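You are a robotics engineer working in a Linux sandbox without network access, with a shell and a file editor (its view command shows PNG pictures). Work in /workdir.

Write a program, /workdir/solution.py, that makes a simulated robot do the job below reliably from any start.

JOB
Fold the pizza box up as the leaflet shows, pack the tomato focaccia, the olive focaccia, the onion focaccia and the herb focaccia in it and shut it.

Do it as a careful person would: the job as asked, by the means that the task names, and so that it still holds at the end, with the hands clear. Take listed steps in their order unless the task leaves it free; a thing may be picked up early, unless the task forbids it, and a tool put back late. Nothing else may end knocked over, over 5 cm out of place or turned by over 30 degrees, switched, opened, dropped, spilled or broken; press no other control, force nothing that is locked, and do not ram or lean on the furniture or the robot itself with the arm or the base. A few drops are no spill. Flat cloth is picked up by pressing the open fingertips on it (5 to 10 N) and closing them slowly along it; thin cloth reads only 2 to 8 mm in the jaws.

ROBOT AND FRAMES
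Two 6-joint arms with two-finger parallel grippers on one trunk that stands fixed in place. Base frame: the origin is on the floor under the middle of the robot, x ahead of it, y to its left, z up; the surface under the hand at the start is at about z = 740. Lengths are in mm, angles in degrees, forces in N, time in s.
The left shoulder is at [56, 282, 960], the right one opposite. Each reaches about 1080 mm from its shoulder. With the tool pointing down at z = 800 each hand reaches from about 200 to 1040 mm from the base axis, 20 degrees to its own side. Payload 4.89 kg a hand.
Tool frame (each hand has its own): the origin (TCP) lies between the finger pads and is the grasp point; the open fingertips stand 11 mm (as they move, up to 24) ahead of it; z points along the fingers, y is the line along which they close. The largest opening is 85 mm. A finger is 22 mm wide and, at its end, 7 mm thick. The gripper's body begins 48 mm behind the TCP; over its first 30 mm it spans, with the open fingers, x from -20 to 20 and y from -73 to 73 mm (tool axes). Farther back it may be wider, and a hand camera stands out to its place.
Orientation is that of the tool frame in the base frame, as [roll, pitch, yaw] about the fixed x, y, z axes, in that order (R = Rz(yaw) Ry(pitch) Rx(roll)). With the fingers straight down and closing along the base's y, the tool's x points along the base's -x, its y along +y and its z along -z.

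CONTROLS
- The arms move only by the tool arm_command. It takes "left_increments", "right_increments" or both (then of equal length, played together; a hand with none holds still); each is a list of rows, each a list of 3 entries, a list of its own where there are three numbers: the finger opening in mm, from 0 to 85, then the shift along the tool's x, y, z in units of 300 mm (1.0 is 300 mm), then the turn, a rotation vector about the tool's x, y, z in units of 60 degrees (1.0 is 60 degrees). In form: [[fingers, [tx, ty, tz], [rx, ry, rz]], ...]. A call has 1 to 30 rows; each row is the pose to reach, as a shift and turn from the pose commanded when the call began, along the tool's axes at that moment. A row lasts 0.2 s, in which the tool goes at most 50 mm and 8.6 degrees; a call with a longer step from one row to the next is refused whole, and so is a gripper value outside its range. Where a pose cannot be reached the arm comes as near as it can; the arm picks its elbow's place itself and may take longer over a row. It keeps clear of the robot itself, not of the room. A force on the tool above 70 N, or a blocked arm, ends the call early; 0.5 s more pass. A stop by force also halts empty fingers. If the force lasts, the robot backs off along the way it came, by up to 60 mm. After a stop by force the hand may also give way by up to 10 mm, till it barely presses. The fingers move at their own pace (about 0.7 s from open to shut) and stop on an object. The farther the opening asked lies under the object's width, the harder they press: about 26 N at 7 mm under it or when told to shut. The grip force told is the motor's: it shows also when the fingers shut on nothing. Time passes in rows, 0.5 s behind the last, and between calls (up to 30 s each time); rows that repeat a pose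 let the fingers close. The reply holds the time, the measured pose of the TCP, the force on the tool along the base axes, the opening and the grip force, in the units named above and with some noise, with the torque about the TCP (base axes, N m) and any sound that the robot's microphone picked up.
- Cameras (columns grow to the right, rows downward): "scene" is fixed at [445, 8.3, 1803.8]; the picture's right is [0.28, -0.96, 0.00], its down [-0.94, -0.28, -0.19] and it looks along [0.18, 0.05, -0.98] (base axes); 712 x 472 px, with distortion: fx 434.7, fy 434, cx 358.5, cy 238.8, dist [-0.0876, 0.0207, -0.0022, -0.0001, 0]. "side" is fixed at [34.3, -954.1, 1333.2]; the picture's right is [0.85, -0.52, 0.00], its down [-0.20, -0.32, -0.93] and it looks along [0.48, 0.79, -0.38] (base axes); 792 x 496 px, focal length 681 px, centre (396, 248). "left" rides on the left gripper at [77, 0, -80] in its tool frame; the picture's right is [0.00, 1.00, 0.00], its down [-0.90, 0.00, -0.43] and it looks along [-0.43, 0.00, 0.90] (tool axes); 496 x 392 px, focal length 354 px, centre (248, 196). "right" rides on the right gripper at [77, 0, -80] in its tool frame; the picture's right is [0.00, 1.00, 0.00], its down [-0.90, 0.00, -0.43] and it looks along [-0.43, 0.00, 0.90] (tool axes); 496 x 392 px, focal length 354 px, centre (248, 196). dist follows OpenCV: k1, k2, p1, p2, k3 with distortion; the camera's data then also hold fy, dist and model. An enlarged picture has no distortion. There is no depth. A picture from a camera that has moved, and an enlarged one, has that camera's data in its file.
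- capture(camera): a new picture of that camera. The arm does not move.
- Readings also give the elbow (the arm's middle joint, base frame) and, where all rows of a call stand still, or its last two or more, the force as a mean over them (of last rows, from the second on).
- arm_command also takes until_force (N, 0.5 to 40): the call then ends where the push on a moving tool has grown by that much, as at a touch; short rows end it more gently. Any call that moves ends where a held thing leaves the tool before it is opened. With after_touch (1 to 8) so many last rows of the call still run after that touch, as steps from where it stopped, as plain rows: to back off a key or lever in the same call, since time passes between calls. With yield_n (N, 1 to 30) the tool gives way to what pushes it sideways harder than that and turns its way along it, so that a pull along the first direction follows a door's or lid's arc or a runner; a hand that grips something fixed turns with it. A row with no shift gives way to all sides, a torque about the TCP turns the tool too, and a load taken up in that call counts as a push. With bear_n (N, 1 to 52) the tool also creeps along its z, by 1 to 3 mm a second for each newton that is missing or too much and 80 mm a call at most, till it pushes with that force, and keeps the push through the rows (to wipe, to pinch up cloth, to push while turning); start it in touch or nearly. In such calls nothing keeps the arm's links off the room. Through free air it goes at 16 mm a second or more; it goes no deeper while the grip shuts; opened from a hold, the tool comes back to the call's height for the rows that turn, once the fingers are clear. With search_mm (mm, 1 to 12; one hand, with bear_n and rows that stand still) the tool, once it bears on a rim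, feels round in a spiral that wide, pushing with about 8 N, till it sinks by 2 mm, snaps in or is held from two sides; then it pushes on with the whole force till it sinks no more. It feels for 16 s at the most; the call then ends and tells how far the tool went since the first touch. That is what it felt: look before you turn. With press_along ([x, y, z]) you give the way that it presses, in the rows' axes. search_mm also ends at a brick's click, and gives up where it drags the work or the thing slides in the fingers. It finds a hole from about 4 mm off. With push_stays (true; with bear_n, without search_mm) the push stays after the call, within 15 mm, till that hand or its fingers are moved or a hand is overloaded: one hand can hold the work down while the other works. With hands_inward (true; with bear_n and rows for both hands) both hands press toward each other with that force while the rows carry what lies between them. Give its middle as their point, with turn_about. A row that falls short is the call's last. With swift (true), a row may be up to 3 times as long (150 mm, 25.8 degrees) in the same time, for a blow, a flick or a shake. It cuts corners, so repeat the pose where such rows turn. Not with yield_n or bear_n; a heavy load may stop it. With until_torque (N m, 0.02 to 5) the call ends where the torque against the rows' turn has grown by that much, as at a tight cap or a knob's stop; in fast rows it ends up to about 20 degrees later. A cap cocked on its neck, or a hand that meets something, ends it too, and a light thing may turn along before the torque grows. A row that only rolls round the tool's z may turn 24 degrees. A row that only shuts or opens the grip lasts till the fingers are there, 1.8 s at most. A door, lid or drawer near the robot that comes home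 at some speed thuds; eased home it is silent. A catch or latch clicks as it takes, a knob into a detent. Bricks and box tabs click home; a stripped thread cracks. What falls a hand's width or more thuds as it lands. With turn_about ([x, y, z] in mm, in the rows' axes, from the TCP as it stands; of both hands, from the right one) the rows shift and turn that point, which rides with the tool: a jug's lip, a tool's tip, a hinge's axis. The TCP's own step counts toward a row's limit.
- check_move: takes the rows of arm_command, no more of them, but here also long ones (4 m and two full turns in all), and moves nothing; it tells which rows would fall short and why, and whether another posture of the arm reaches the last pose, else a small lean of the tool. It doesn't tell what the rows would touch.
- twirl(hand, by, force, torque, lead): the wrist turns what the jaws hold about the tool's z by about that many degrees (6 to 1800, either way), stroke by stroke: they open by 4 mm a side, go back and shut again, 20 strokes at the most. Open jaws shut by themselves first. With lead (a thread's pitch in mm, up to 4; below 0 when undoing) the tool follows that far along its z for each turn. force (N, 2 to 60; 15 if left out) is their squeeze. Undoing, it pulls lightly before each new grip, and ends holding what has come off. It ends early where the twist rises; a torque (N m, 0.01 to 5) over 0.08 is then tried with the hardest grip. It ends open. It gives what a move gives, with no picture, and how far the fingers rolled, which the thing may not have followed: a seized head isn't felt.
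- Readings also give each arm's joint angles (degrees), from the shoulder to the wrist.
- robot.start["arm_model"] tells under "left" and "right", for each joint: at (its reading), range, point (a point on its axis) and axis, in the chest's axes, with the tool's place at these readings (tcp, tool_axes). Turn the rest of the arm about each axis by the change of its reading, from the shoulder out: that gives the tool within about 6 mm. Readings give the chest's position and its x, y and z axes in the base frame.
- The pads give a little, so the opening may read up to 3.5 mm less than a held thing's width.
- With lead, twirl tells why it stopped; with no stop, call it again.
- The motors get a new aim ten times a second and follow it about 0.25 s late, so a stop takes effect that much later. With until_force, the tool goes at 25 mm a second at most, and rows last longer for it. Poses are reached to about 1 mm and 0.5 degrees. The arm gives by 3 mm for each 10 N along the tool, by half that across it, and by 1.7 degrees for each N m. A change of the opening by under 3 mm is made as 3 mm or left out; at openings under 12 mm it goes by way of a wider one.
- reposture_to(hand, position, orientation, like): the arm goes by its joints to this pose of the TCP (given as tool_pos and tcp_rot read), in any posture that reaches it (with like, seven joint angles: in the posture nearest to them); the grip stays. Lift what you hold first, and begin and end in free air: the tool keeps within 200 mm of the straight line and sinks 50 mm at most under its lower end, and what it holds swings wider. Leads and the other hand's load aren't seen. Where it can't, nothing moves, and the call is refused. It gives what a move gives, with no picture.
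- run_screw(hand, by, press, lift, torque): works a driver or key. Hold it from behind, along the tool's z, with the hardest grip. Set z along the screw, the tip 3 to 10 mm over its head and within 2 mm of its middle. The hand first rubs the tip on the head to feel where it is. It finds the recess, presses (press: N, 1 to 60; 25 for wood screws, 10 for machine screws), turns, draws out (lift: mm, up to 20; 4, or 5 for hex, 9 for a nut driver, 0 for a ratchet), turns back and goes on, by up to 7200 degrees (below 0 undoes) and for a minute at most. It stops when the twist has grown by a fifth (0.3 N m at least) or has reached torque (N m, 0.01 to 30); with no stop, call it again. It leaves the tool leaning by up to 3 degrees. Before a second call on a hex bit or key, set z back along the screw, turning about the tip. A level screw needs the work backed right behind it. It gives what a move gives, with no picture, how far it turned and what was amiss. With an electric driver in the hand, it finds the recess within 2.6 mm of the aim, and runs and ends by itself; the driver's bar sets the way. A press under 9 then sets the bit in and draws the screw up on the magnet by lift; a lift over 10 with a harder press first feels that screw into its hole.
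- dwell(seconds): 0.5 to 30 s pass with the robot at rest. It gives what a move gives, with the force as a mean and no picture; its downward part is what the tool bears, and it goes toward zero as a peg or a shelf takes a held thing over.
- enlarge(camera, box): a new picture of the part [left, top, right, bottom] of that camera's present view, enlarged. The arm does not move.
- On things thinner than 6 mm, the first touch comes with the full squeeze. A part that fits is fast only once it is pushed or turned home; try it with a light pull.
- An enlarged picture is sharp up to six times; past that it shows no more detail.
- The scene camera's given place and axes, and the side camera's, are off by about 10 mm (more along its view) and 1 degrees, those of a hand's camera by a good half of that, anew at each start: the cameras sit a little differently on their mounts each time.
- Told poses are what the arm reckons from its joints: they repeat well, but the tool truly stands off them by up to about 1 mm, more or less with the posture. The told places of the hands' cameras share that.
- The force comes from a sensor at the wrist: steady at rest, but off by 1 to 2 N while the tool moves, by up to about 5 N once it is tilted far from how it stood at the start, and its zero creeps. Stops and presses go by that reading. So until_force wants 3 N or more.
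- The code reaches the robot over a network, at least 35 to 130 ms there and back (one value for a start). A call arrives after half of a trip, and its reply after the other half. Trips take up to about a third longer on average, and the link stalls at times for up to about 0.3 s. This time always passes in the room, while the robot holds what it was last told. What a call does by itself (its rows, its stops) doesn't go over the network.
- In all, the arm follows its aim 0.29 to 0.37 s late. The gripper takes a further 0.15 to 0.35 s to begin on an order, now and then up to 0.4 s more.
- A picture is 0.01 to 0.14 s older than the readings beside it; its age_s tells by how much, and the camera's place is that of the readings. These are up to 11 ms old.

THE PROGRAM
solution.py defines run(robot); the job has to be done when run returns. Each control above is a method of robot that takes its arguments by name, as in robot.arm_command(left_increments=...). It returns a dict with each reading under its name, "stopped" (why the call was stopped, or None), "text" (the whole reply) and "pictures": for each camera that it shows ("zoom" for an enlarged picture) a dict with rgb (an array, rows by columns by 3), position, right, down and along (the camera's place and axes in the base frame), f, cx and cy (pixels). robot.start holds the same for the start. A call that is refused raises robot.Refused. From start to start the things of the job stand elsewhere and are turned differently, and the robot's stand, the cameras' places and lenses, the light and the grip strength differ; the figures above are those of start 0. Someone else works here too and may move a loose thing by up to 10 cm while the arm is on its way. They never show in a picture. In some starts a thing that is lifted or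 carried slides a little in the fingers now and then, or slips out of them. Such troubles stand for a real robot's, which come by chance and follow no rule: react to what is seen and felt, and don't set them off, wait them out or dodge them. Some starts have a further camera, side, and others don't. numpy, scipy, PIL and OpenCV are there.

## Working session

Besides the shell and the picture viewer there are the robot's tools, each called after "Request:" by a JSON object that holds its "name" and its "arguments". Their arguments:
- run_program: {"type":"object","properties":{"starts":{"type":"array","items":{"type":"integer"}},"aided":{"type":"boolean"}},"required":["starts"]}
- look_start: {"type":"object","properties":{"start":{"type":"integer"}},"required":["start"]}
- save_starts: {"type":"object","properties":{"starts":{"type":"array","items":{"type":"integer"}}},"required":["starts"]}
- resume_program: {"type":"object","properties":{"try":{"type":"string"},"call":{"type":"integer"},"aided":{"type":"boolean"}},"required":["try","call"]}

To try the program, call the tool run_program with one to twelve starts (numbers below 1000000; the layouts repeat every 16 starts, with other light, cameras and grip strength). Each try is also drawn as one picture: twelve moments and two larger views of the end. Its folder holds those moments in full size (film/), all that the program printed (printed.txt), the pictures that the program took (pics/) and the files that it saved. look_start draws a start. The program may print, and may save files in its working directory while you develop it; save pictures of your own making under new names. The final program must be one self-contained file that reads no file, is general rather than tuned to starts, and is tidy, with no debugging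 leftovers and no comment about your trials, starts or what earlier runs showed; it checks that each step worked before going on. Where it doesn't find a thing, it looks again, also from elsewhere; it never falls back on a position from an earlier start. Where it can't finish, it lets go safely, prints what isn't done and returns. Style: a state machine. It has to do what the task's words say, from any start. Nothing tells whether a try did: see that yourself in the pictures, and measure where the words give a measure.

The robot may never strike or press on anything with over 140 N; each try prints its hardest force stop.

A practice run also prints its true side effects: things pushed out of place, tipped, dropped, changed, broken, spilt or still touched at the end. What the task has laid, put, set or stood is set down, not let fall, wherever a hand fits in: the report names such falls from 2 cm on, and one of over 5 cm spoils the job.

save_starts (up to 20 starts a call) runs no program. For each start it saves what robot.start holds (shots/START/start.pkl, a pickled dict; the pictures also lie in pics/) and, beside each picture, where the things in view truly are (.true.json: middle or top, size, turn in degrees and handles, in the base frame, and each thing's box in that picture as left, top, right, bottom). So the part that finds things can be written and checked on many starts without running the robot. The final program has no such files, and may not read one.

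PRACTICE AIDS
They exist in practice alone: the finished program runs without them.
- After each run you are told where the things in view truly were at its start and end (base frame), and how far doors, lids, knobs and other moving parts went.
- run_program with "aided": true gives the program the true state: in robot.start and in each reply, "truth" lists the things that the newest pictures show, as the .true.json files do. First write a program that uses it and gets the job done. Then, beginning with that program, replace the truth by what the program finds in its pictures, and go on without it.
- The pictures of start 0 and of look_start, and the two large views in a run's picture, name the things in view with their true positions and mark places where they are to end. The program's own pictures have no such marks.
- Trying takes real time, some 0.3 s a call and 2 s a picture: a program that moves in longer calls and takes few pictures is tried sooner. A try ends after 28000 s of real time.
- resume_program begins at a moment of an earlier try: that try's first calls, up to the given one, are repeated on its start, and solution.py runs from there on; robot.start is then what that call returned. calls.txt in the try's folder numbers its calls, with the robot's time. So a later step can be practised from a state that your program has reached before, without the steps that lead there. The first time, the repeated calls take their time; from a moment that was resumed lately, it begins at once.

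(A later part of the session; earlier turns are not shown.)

```bash
cd /workdir; cat tmp/lg.sh; cat build.sh; wc -l src/*; ls runs | tail -8
```

```text
#!/bin/bash
D=${1:-$(/workdir/tmp/last.sh)}; sed -E 's/array//g; s/np.float64//g; s/[][(),]/ /g; s/ +/ /g' $D/log.txt
#!/bin/bash
# ./build.sh [run call] [stop state]  -> dev solution.py
cd /workdir; cat src/a_head.py src/b_motion.py src/c_vision.py src/d_job.py src/dev.py src/x.py > solution.py
if [ -n "$1" ] && [ "$1" != - ]; then python3 -c "
import glob,sys
b=open(glob.glob('runs/$1*/state%04d.pk'%$2)[0],'rb').read(); print('RESUME=(%d,%r)'%($2,b))" >> solution.py; fi
[ -n "$3" ] && echo "STOP_AT='$3'" >> solution.py
[ -n "$QUIET" ] && echo "VERBOSE[0]=False" >> solution.py
python3 -m py_compile solution.py
   61 src/a_head.py
  219 src/b_motion.py
  348 src/c_vision.py
  609 src/d_job.py
   96 src/dev.py
   21 src/e1.py
   47 src/e2.py
   35 src/e3.py
    7 src/e_run.py
   53 src/lib0.py
   10 src/x.py
   10 src/x_main.py
 1516 total
033_start2
034_start2
035_start1
035_start2
035_start8
036_start2
036_start4
036_start6
```

```bash
cd /workdir; cat src/a_head.py src/b_motion.py
```

```text
"""Fold a pizza box from its flat blank, pack four pieces of focaccia and shut it.

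Lengths are in mm and angles in degrees. The box frame has its origin on the table under
the middle of the box's base, X away from the robot, Y toward the lid and Z up.
"""
import cv2
import numpy as np
from scipy import ndimage
from scipy.optimize import least_squares
from scipy.spatial.transform import Rotation

LEFT, RIGHT = "left", "right"
EX, EY, EZ = np.eye(3)


class Trouble(Exception):
    """A step could not be done."""


def vec(*values):
    return np.array(values, float)


def turn(axis, degrees):
    return Rotation.from_rotvec(np.asarray(axis, float) * degrees, degrees=True).as_matrix()


def sin(degrees):
    return np.sin(np.radians(degrees))


def cos(degrees):
    return np.cos(np.radians(degrees))


def wrap(degrees, period=360.0):
    return (degrees + period / 2) % period - period / 2


def heading(v):
    return float(np.degrees(np.arctan2(v[1], v[0])))


def norm(v):
    return float(np.linalg.norm(v))


class Frame:
    """An upright frame in the robot's base frame."""

    def __init__(self, origin, yaw):
        self.origin, self.yaw = np.array(origin, float), float(yaw)
        self.axes = turn(EZ, yaw)

    def world(self, points):
        return np.asarray(points, float) @ self.axes.T + self.origin

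    def local(self, points):
        return (np.asarray(points, float) - self.origin) @ self.axes


# ---------------------------------------------------------------------------- hands and arms

DOWN = np.diag([-1.0, 1.0, -1.0])
TIP = 24.0                  # the shut fingertips stand this far ahead of the TCP
TIP_HALF = vec(11.0, 6.5)   # half the cross-section of the shut fingertips
GIVE = vec(0.15, 0.15, 0.3)  # mm that the arm gives per newton, along the tool's axes
ROW_MM, ROW_DEG, ROWS = 45.0, 8.0, 30


def attitude(spin=0.0, lean=0.0, toward=0.0):
    """Fingers down, the hand turned by spin (at 0 its camera faces the robot), then leant
    so that the fingers point toward the given heading."""
    return turn(vec(sin(toward), -cos(toward), 0), lean) @ turn(EZ, spin) @ DOWN


def split_attitude(rot):
    """The rotation vector of the lean, and the spin."""
    axis = np.cross(-EZ, rot[:, 2])
    lean = axis / max(norm(axis), 1e-9) * np.degrees(np.arctan2(norm(axis), -rot[2, 2]))
    return lean, heading((turn(lean, -1) @ rot @ DOWN)[:, 0])


def tip_reach(width):
    """How far the fingertips stand ahead of the TCP at this opening."""
    return TIP - 57.15 * (1 - np.sqrt(1 - ((width / 2 - 5) / 57.15) ** 2)) + 0.2


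class Arm:
    """One arm: its kinematics, its last readings and the pose last commanded."""

    def __init__(self, side, start):
        self.side = side
        model = start["arm_model"][side]
        chest, axes = vec(*start["chest position"]), np.array(start["chest axes"], float)
        used = [i for i, (low, high) in enumerate(model["range"]) if high > low]
        self.used = used
        self.zero = np.array(model["at"], float)[used]
        self.limits = np.array(model["range"], float)[used]
        self.points = np.array(model["point"], float)[used] @ axes + chest
        self.axes = np.array(model["axis"], float)[used] @ axes
        self.tcp = vec(*model["tcp"]) @ axes + chest
        self.tool = Rotation.from_matrix((np.array(model["tool_axes"], float) @ axes).T).as_matrix()
        self.read(start)
        self.aim_pos, self.aim_rot = self.pos, self.rot
        self.aim_width = float(np.clip(self.width, 0, 85))
        self.bias = np.zeros(3)
        self.holding = False

    def read(self, reply):
        s = self.side
        self.pos = vec(*reply[s + "_tool_pos"])
        self.rot = Rotation.from_euler("xyz", reply[s + "_tcp_rot"], degrees=True).as_matrix()
        self.raw_force = vec(*reply[s + "_ft_force"])
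        self.width = float(reply[s + "_width"])
        self.grip = float(reply[s + "_gripper_force"])
        self.joints = np.array(reply[s + "_joint angles"], float)[self.used]

    @property
    def force(self):
        return self.raw_force - self.bias

    @property
    def tip(self):
        return self.pos + TIP * self.rot[:, 2]

    def tare(self):
        self.bias = self.raw_force

    def chain(self, joints):
        """The joints' points and axes and the tool's pose at these joint angles."""
        rot, shift, points, axes = np.eye(3), np.zeros(3), [], []
        for point, axis, angle in zip(self.points, self.axes, joints - self.zero):
            points.append(rot @ point + shift)
            axes.append(rot @ axis)
            step = cv2.Rodrigues(axis * np.radians(angle))[0]
            rot, shift = rot @ step, rot @ (point - step @ point) + shift
        return np.array(points), np.array(axes), rot @ self.tcp + shift, rot @ self.tool

    def solve(self, pos, rot, joints=None):
        """Joint angles for a pose in the arm's usual posture, or None if it is out of reach."""
        if joints is None:
            joints = self.zero.copy()
            out = heading(pos - self.points[0]) - heading(self.tcp - self.points[0])
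            joints[0] += out * self.axes[0, 2]
            spun = self.spin(pos, rot) - self.spin(self.tcp, self.tool) - out
            joints[5] += spun * np.sign(self.axes[5, 2])
        for _ in range(40):
            points, axes, at, facing = self.chain(joints)
            miss = np.r_[pos - at, 200 * cv2.Rodrigues(rot @ facing.T)[0].ravel()]
            if norm(miss) < 0.2:
                return joints
            jacobian = np.vstack([np.cross(axes, at - points).T, 200 * axes.T])
            step = np.degrees(np.linalg.solve(jacobian.T @ jacobian + 30 * np.eye(6), jacobian.T @ miss))
            joints = joints + step * min(1.0, 20 / np.abs(step).max())
        return None

    def slack(self, pos, rot):
        """Degrees left to the nearest joint limit (a straight elbow is one); below 0: out of reach."""
        joints = self.solve(pos, rot)
        if joints is None:
            return -1.0
        room = np.minimum(joints - self.limits[:, 0], self.limits[:, 1] - joints)
        room[2] -= 12
        return float(room.min())

    def spin(self, pos, rot):
        """The hand's spin, counted so that the last joint stays inside its range."""
        wrist = pos - 242 * rot[:, 2] - self.points[0]
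        inward = 1 if self.side == LEFT else -1
        middle = heading(wrist) + inward * np.degrees(np.arcsin(min(1, 133 / norm(wrist[:2]))))
        return middle + wrap(split_attitude(rot)[1] - middle)

    def rows(self, waypoints, step=ROW_MM):
        """Poses, one a row, from the present aim through waypoints (position, rotation, opening)."""
        pos, rot, poses = self.aim_pos, self.aim_rot, []
        for end_pos, end_rot, width in waypoints:
            lean, end_lean = split_attitude(rot)[0], split_attitude(end_rot)[0]
            spin, end_spin = self.spin(pos, rot), self.spin(end_pos, end_rot)
            turning = np.hypot(norm(end_lean - lean), end_spin - spin) * 1.08
            count = max(1, int(np.ceil(max(norm(end_pos - pos) / step, turning / ROW_DEG))))
            for f in np.arange(1, count + 1) / count:
                facing = turn(lean + f * (end_lean - lean), 1) @ turn(EZ, spin + f * (end_spin - spin)) @ DOWN
                poses.append((pos + f * (end_pos - pos), facing, width))
            pos, rot = end_pos, end_rot
        return poses

    def stay(self, count, width=None):
        return [(self.aim_pos, self.aim_rot, self.aim_width if width is None else width)] * count

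    def increments(self, poses):
        back = self.aim_rot.T
        return [[float(width), (back @ (pos - self.aim_pos) / 300).tolist(),
                 (Rotation.from_matrix(back @ rot).as_rotvec(degrees=True) / 60).tolist()]
                for pos, rot, width in poses]

    def track(self, goal):
        """Updates the aim after a call; goal is None where the robot changed the aim itself."""
        felt = self.force if norm(self.force) > 2.5 else np.zeros(3)
        seen = self.pos - self.rot @ (GIVE * (self.rot.T @ felt))
        if goal is None:
            self.aim_pos, self.aim_rot = seen, self.rot
        elif felt.any():
            self.aim_pos, self.aim_rot = goal
        else:
            off = seen - goal[0]
            twist = Rotation.from_matrix(self.rot @ goal[1].T).as_rotvec(degrees=True)
            self.aim_pos = goal[0] + off * (1.0 if norm(off) > 2 else 0.35)
            self.aim_rot = turn(twist, 1.0 if norm(twist) > 1 else 0.35) @ goal[1]


class Body:
    """The robot's controls in base-frame terms."""

    def __init__(self, robot):
        self.robot = robot
        self.left, self.right = Arm(LEFT, robot.start), Arm(RIGHT, robot.start)
        self.clicks = 0

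    def note(self, reply):
        self.clicks += str(reply.get("heard")).count("click")
        self.left.read(reply)
        self.right.read(reply)
        return reply

    def play(self, paths, **options):
        """Plays rows of poses, given per arm. Returns why it was stopped, or None."""
        length = max(map(len, paths.values()))
        for first in range(0, length, ROWS):
            parts = {arm: (poses + poses[-1:] * length)[first:min(first + ROWS, length)]
                     for arm, poses in paths.items()}
            rows = {arm.side + "_increments": arm.increments(poses) for arm, poses in parts.items()}
            stopped = self.note(self.robot.arm_command(**rows, **options))["stopped"]
            for arm, poses in parts.items():
                arm.aim_width = poses[-1][2]
                arm.track(None if stopped or "bear_n" in options else poses[-1][:2])
                arm.holding = bool(options.get("push_stays"))
            if stopped:
                return stopped
        return None

    def move(self, arm, *waypoints, step=ROW_MM, **options):
        """Goes through the waypoints; a stop by force is a trouble."""
        left_over = list(waypoints)
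        for _ in range(4):
            stopped = self.play({arm: arm.rows(left_over, step)}, **options)
            if not stopped:
                return
            if "left the tool" not in stopped:
                raise Trouble(f"the {arm.side} hand was stopped: {stopped}")
            nearest = int(np.argmin([norm(pos - arm.pos) for pos, _, _ in left_over]))
            left_over = left_over[nearest:]
        raise Trouble(f"the {arm.side} hand was stopped again and again")

    def set_width(self, arm, width):
        if abs(width - arm.aim_width) > 0.1:
            self.play({arm: arm.stay(4, width)})

    def bear(self, arm, force, direction, poses, **options):
        """Plays rows while the hand presses along a base-frame direction."""
        along = (arm.aim_rot.T @ direction).tolist()
        return self.play({arm: poses}, bear_n=float(force), press_along=along, **options)

    def press(self, arm, force, direction, **options):
        """Creeps along a direction till the hand pushes with that force. Tells whether it does."""
        for _ in range(3):
            self.bear(arm, force, direction, arm.stay(8), **options)
            if -arm.force @ direction > 0.7 * force:
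                return True
        return False

    def wait(self, seconds):
        self.note(self.robot.dwell(seconds=seconds))

    def look(self, camera, box=None):
        if box is None:
            return self.robot.capture(camera=camera)["pictures"][camera]
        return self.robot.enlarge(camera=camera, box=[int(v) for v in box])["pictures"]["zoom"]
```

```bash
cd /workdir; cat src/c_vision.py
```

```text
# ---------------------------------------------------------------------------- the box's shape

TABLE, CARD = 740.0, 3.0
NEAR, FAR = -1, 1


class Panel:
    """A convex panel of the blank: its outline when flat, and the crease that it turns about."""

    def __init__(self, parent, hinge, out, outline):
        self.parent, self.hinge, self.axis = parent, vec(*hinge, CARD / 2), np.cross(out, EZ)
        self.corners = np.array([(x, y, z) for z in (0, CARD) for x, y in outline], float)


def blank_panels():
    def across(*half):
        return list(half) + [(-x, y) for x, y in half[::-1]]

    panels = {
        "base": Panel(None, (0, 0), EX, across((91.5, -96.5), (91.5, 96.5))),
        "back wall": Panel("base", (0, 96.5), EY, across((92.5, 96.5), (92.5, 144.5))),
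        "lid": Panel("back wall", (0, 144.5), EY, across((88.5, 144.5), (88.5, 327.5))),
        "flap": Panel("lid", (0, 327.5), EY, across((83, 327.5), (71, 368))),
        "front wall": Panel("base", (0, -96.5), -EY, across((92.5, -96.5), (92.5, -144.5))),
        "wall top": Panel("front wall", (0, -144.5), -EY, across((92.5, -144.5), (89, -151.4))),
        "inner wall": Panel("wall top", (0, -151.4), -EY, across((89, -151.4), (86, -198.5))),
    }
    for s in (NEAR, FAR):
        def mirrored(*outline):
            return [(s * x, y) for x, y in outline]

        panels["side", s] = Panel("base", (91.5 * s, 0), s * EX, mirrored(
            (91.5, -93.2), (140, -93.2), (140, 93.2), (91.5, 93.2)))
        panels["back ear", s] = Panel(("side", s), (0, 93.2), EY, mirrored(
            (95, 93.2), (138, 93.2), (138, 129), (128, 150), (95, 150)))
        panels["front ear", s] = Panel(("side", s), (0, -93.2), -EY, mirrored(
            (95, -93.2), (138, -93.2), (138, -134), (128, -154), (95, -154)))
        panels["wing", s] = Panel("lid", (87 * s, 0), s * EX, mirrored(
            (87, 150.5), (98, 155), (109, 165), (119.5, 180), (127, 196), (127, 306), (87, 322.5)))
        panels["tab", s] = Panel("inner wall", (0, -198.5), -EY, mirrored(
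            (34, -198.5), (67, -198.5), (67, -201.5), (34, -201.5)))
    return panels


PANELS = blank_panels()


def folded(angles):
    """The corners of every panel in the box frame, with the creases at these angles."""
    poses = {None: (np.eye(3), np.zeros(3))}
    for name, panel in PANELS.items():
        rot, shift = poses[panel.parent]
        step = cv2.Rodrigues(panel.axis * np.radians(angles.get(name, 0.0)))[0]
        poses[name] = rot @ step, rot @ (panel.hinge - step @ panel.hinge) + shift
    return [panel.corners @ poses[name][0].T + poses[name][1] for name, panel in PANELS.items()]


# ---------------------------------------------------------------------------- pictures

def ramp(values, zero, one):
    return np.clip((values - zero) / (one - zero), 0, 1)


def lookup(image, pixels, outside=0.0):
    """The image's values at an array of (column, row) places."""
    rows_columns = np.moveaxis(pixels[..., ::-1], -1, 0) - 0.5
    return ndimage.map_coordinates(image.astype(np.float32), rows_columns, order=1, cval=outside)


class View:
    """A picture with its camera. Its colours are told against the table's neutral stone."""

    def __init__(self, picture, mount=None):
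        self.picture = picture
        self.mount = np.zeros(6) if mount is None else mount
        self.axes = np.array([picture["right"], picture["down"], picture["along"]], float)
        self.focal = vec(picture["f"], picture.get("fy", picture["f"]))
        self.centre = vec(picture["cx"], picture["cy"])
        rgb = cv2.GaussianBlur(picture["rgb"].astype(np.float32), (0, 0), 1.0) + 2
        self.size = vec(*rgb.shape[1::-1])
        pixels = rgb.reshape(-1, 3)
        pixels = pixels[pixels.max(1) < 252]
        stone = pixels[(pixels[:, 2] > np.percentile(pixels[:, 2], 90))]
        white = np.median(stone / stone[:, 1:2], 0) * np.median(stone[:, 1])
        rgb = rgb / white
        self.light = rgb[..., 1]
        self.red, self.yellow = np.log(rgb[..., 0] / rgb[..., 1]), np.log(rgb[..., 1] / rgb[..., 2])
        warm, ochre = rgb[..., 0] - rgb[..., 2], rgb[..., 1] - rgb[..., 2]
        self.card = ramp(warm, 0.05, 0.12) * ramp(self.yellow - self.red, -0.02, 0.03) * ramp(ochre, 0.24, 0.2)
        self.dark = (cv2.GaussianBlur(self.light, (0, 0), 2.5) < 0.36) & (cv2.GaussianBlur(warm, (0, 0), 2.5) < 0.07)
        self.bread = (ochre > 0.16) & (self.yellow > 0.28) & (self.red > 0.03) & (self.yellow - self.red > 0.04)
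        self.board = (self.red > 0.16) & (self.yellow - self.red < 0.04) & (self.light < 0.5)

    def camera(self, mount=None):
        """The camera's place and axes, given how it sits on its mount (mm and degrees)."""
        mount = self.mount if mount is None else mount
        twist = cv2.Rodrigues(np.radians(mount[3:]))[0]
        return self.picture["position"] + mount[:3] @ self.axes, twist.T @ self.axes

    def project(self, points, mount=None):
        place, axes = self.camera(mount)
        local = (points - place) @ axes.T
        x, y = np.moveaxis(local[..., :2] / np.maximum(local[..., 2:], 20), -1, 0)
        if self.picture.get("dist") is not None:
            k1, k2, p1, p2, k3 = self.picture["dist"]
            r2 = np.minimum(x * x + y * y, 2.0)
            gain = 1 + r2 * (k1 + r2 * (k2 + r2 * k3))
            x, y = (x * gain + 2 * p1 * x * y + p2 * (r2 + 2 * x * x),
                    y * gain + 2 * p2 * x * y + p1 * (r2 + 2 * y * y))
        return np.stack([x, y], -1) * self.focal + self.centre

    def on_plane(self, pixels, height):
        """Where the rays of an undistorted picture meet a level plane."""
        place, axes = self.camera()
        flat = (pixels - self.centre) / self.focal
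        rays = np.concatenate([flat, np.ones_like(flat[..., :1])], -1) @ axes
        return place + rays * (height - place[2]) / rays[..., 2:]

    def sees(self, pixels, margin=0.0):
        return np.all((pixels > margin) & (pixels < self.size - margin), -1)


def hull_edges(pixels):
    """The edges of the points' convex hull: the indices of their ends, and their outward normals."""
    first = cv2.convexHull(pixels.astype(np.float32), returnPoints=False).ravel()
    second = np.roll(first, -1)
    run = pixels[second] - pixels[first]
    normals = run[:, ::-1] * vec(1, -1) / np.maximum(np.linalg.norm(run, axis=1, keepdims=True), 1e-9)
    return first, second, normals


def outside_by(points, pixels):
    """How far the points lie outside the convex hull of the pixels."""
    first, _, normals = hull_edges(pixels)
    return (points @ normals.T - np.sum(pixels[first] * normals, 1)).max(-1)


class Outline:
    """Points of the box's expected outline in a view, each with the card's edge found near it."""

    def __init__(self, view, box, angles, reach):
        self.view = view
        shapes = [view.project(box.world(corners)) for corners in folded(angles)]
        rows, offset = [], 0
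        for pixels in shapes:
            for i, j, normal in zip(*hull_edges(pixels)):
                count = min(int(norm(pixels[j] - pixels[i]) / 4), 200)
                rows += [(offset + i, offset + j, (k + 0.5) / count, *normal) for k in range(count)]
            offset += len(pixels)
        rows = np.array(rows)
        self.ends, self.share, self.normals = rows[:, :2].astype(int), rows[:, 2:3], rows[:, 3:]
        at = self.pixels(box, angles)
        beyond = at[:, None] + vec(1, 3, 6)[:, None] * self.normals[:, None]
        free = np.all([outside_by(beyond, pixels).min(1) > 0 for pixels in shapes], 0)
        hidden = lookup(view.dark, at[:, None] + vec(-5, 0, 5)[:, None] * self.normals[:, None]).max(1) > 0.5
        self.keep(free & view.sees(at, 6) & ~hidden)
        at = self.pixels(box, angles)
        self.expected = len(at)

        steps = np.arange(-reach - 4, reach + 4.1, 0.5)
        across = at[:, None] + steps[:, None] * self.normals[:, None]
        kernel = np.r_[np.ones(8), 0, -np.ones(8)] / 8
        drop = ndimage.correlate1d(lookup(view.card, across, 0.5), kernel, axis=1)[:, 8:-8]
        best = (drop - 0.004 * np.abs(steps[8:-8])).argmax(1)
        self.found = at + steps[8:-8][best, None] * self.normals
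        hidden = lookup(view.dark, self.found + 4 * self.normals, 1.0) > 0.5
        clear = (drop[np.arange(len(at)), best] > 0.55) & ~hidden
        self.found = self.found[clear]
        self.keep(clear)

    def keep(self, chosen):
        self.ends, self.share, self.normals = self.ends[chosen], self.share[chosen], self.normals[chosen]

    def pixels(self, box, angles, mount=None):
        corners = box.world(np.vstack(folded(angles)))
        points = corners[self.ends[:, 0]] * (1 - self.share) + corners[self.ends[:, 1]] * self.share
        return self.view.project(points, mount)

    def misses(self, box, angles, mount=None):
        return np.sum((self.pixels(box, angles, mount) - self.found) * self.normals, 1)


def shifted(box, change):
    return Frame(box.origin + vec(*change[:2], 0), box.yaw + change[2])


def fit_box(views, box, angles, loose=(), reaches=(16, 8, 4, 3)):
    """Fits the box's place and the loose creases to its outline.
    Also tells how many points of the outline were found where they belong, and their share."""
    angles = dict(angles)
    for reach in reaches:
        outlines = [Outline(view, box, angles, reach) for view in views]

        def changed(change):
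            return shifted(box, change), {**angles, **{n: angles[n] + d for n, d in zip(loose, change[3:])}}

        def misses(change):
            leash = change * np.r_[0.1, 0.1, 0.3, [0.15] * len(loose)]
            return np.concatenate([outline.misses(*changed(change)) for outline in outlines] + [leash])

        fit = least_squares(misses, np.zeros(3 + len(loose)), loss="cauchy", f_scale=reach / 4, max_nfev=12)
        box, angles = changed(fit.x)
    good = int(np.sum(np.abs(fit.fun[:-len(fit.x)]) < 2))
    return box, angles, good, good / max(1, sum(outline.expected for outline in outlines))


def fit_mounts(views, box):
    """Finds how the hands' cameras sit from views of the flat blank, given per hand.
    Also tells the blank's place and the least share of its outline that agrees in a view."""
    mounts = {side: np.zeros(6) for side in views}
    for reach in (24, 12, 6, 3):
        outlines = [(k, Outline(view, box, {}, reach)) for k, side in enumerate(views) for view in views[side]]

        def misses(values):
            place, seats = shifted(box, values), values[3:].reshape(-1, 6)
            leash = (seats * np.repeat([0.5, 4.0], 3)).ravel()
            return np.concatenate([outline.misses(place, {}, seats[k]) for k, outline in outlines] + [leash])

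        start = np.r_[np.zeros(3), np.concatenate(list(mounts.values()))]
        values = least_squares(misses, start, loss="soft_l1", f_scale=reach / 4, max_nfev=15).x
        box, mounts = shifted(box, values), dict(zip(views, values[3:].reshape(-1, 6)))
        for side in views:
            for view in views[side]:
                view.mount = mounts[side]
    return mounts, box, min(np.sum(np.abs(o.misses(box, {})) < 2) / max(1, o.expected) for _, o in outlines)


def grid(*axes):
    return np.stack(np.meshgrid(*axes, indexing="ij"), -1).reshape(-1, len(axes))


def search_box(view, around, angles, span, swing):
    """Searches a view for the box, within span and swing of a frame.
    Tells the best frame, its score from 0 to 1, and the score of the given frame."""
    bodies = folded(angles)
    inner = np.vstack([0.75 * corners + 0.25 * corners.mean(0) for corners in bodies])[::2]
    floor = grid(np.arange(-180, 181, 20.0), np.arange(-240, 421, 20.0))
    gap = np.min([outside_by(floor, corners[:, :2]) for corners in bodies], 0)
    inner = np.vstack([inner, np.pad(floor[gap < -4][::3], ((0, 0), (0, 1)))])
    outer = np.pad(floor[(gap > 10) & (gap < 40)], ((0, 0), (0, 1)))
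    card = cv2.GaussianBlur(view.card, (0, 0), 2)

    def scores(frame, shifts):
        means = [lookup(card, view.project(frame.world(points) + shifts[:, None])).mean(1) for points in (inner, outer)]
        return means[0] - means[1]

    best = -1.0, around
    for far, step, wide, tick in ((span, 20.0, swing, 5.0), (16, 4.0, 4.5, 1.5)):
        shifts, middle = grid(*[np.arange(-far, far + 1, step)] * 2, [0.0]), best[1]
        for yaw in np.arange(-wide, wide + 0.1, tick):
            row = scores(shifted(middle, (0, 0, yaw)), shifts)
            if row.max() > best[0]:
                best = float(row.max()), shifted(middle, (*shifts[row.argmax(), :2], yaw))
    return best[1], best[0], float(scores(around, np.zeros((1, 3)))[0])


def guess_angle(view, box, angles, name):
    """The crease's angle at which the box covers the card in view best."""
    weight = np.where(view.dark, 0, view.card - 0.5)

    def score(angle):
        cover = np.zeros(weight.shape, np.uint8)
        for corners in folded({**angles, name: angle}):
            cv2.fillConvexPoly(cover, cv2.convexHull(view.project(box.world(corners)).astype(np.int32)), 1)
        return weight[cover > 0].sum() - 1.0 * abs(angle - angles.get(name, 0.0))

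    return float(max(range(0, 121, 4), key=score))


def find_edge(view, box):
    """The x of the table's near edge in front of the box, where speckled stone meets the floor."""
    grain = cv2.blur(np.abs(view.light - cv2.GaussianBlur(view.light, (0, 0), 2)), (5, 5))
    stone = (np.abs(view.red) < 0.08) & (np.abs(view.yellow) < 0.1) & ~view.dark & (grain > 0.012)
    table = stone - 1.0 * (view.red > 0.2)
    xs, ys = box.origin[0] + np.arange(-420, -20, 2.5), np.arange(-480, 480, 4.0)
    best = 0.0, None
    for slope in np.arange(-0.04, 0.041, 0.008):
        points = grid(xs, ys, [TABLE])
        points += np.outer(points[:, 1], slope * EX) + box.origin[1] * EY
        level = lookup(table, view.project(points)).reshape(len(xs), -1).mean(1)
        rise = np.convolve(level, np.r_[np.ones(8), -np.ones(8)] / 8, "valid")
        if rise.max() > max(best[0], 0.5):
            best = rise.max(), float(xs[rise.argmax() + 8] - 1.25)
    return best[1]


def blobs_on_table(view, mask, height, edge):
    """The patches of a picture's mask over the table, each as points at that height."""
    xs, ys = np.arange(edge + 15, edge + 650, 3.0), np.arange(-750, 750, 3.0)
    points = grid(xs, ys, [height]).reshape(len(xs), len(ys), 3)
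    patches = ndimage.binary_closing(lookup(mask, view.project(points)) > 0.5, iterations=2)
    labels, count = ndimage.label(ndimage.binary_opening(patches, iterations=2))
    return [points[labels == k] for k in range(1, count + 1)]


# ---------------------------------------------------------------------------- the focaccia

KINDS = ("tomato", "olive", "onion", "herb")
PIECE = vec(68.0, 48.0, 21.0)
BOARD = 10.0


def topping(red, yellow, light):
    """The kind of topping that has this colour, if any."""
    if red < -0.1:
        return "herb"
    if red > 0.25 and yellow < 0.0:
        return "onion"
    if red > 0.55:
        return "tomato"
    return "olive" if light < 0.36 and red < 0.25 else None


def find_pieces(view, foot):
    """The frames of the pieces in a hand's view by their kinds, if they lie at that height.
    A piece that shows no topping is listed under None."""
    bread = ndimage.binary_opening(view.bread, iterations=1)
    whole = ndimage.binary_fill_holes(ndimage.binary_closing(bread, iterations=2))
    patches, count = ndimage.label(whole)
    spots, spot_count = ndimage.label(ndimage.binary_erosion(whole & ~bread))
    toppings = {}
    for k in range(1, spot_count + 1):
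        spot = spots == k
        kind = topping(*(np.median(image[spot]) for image in (view.red, view.yellow, view.light)))
        if kind and spot.sum() > 5:
            place = view.on_plane(np.argwhere(spot).mean(0)[::-1] + 0.5, foot + PIECE[2])
            toppings.setdefault(kind, []).append((patches[spot][0], place))
    pieces = {}
    for kind, marks in toppings.items():
        places = np.array([place for _, place in marks])
        places = places[np.linalg.norm(places - np.median(places, 0), axis=1) < 45]
        if len(places) >= 3:
            middle = places.mean(0)
            pieces[kind] = Frame((*middle[:2], foot), heading(np.linalg.svd(places - middle)[2][0]))
    for k in range(1, count + 1):
        pixels = np.argwhere(patches == k)[:, ::-1] + 0.5
        kinds = [kind for kind, marks in toppings.items() if sum(patch == k for patch, _ in marks) >= 3]
        middle, size, yaw = cv2.minAreaRect(view.on_plane(pixels, foot + PIECE[2] / 2)[:, :2].astype(np.float32))
        if len(kinds) < 2 and view.sees(pixels, 2).all() and 60 < max(size) < 90 and 42 < min(size) < 68:
            pieces[kinds[0] if kinds else None] = Frame((*middle, foot), yaw + 90 * (size[1] > size[0]))
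    return pieces


def on_board(view, piece):
    """Whether the dark board shows around the piece."""
    ring = grid(np.linspace(-46, 46, 9), np.linspace(-36, 36, 7), [0.0])
    ring = ring[np.max(np.abs(ring[:, :2]) / vec(46, 36), 1) > 0.99]
    return lookup(view.board, view.project(piece.world(ring))).mean() > 0.2
```

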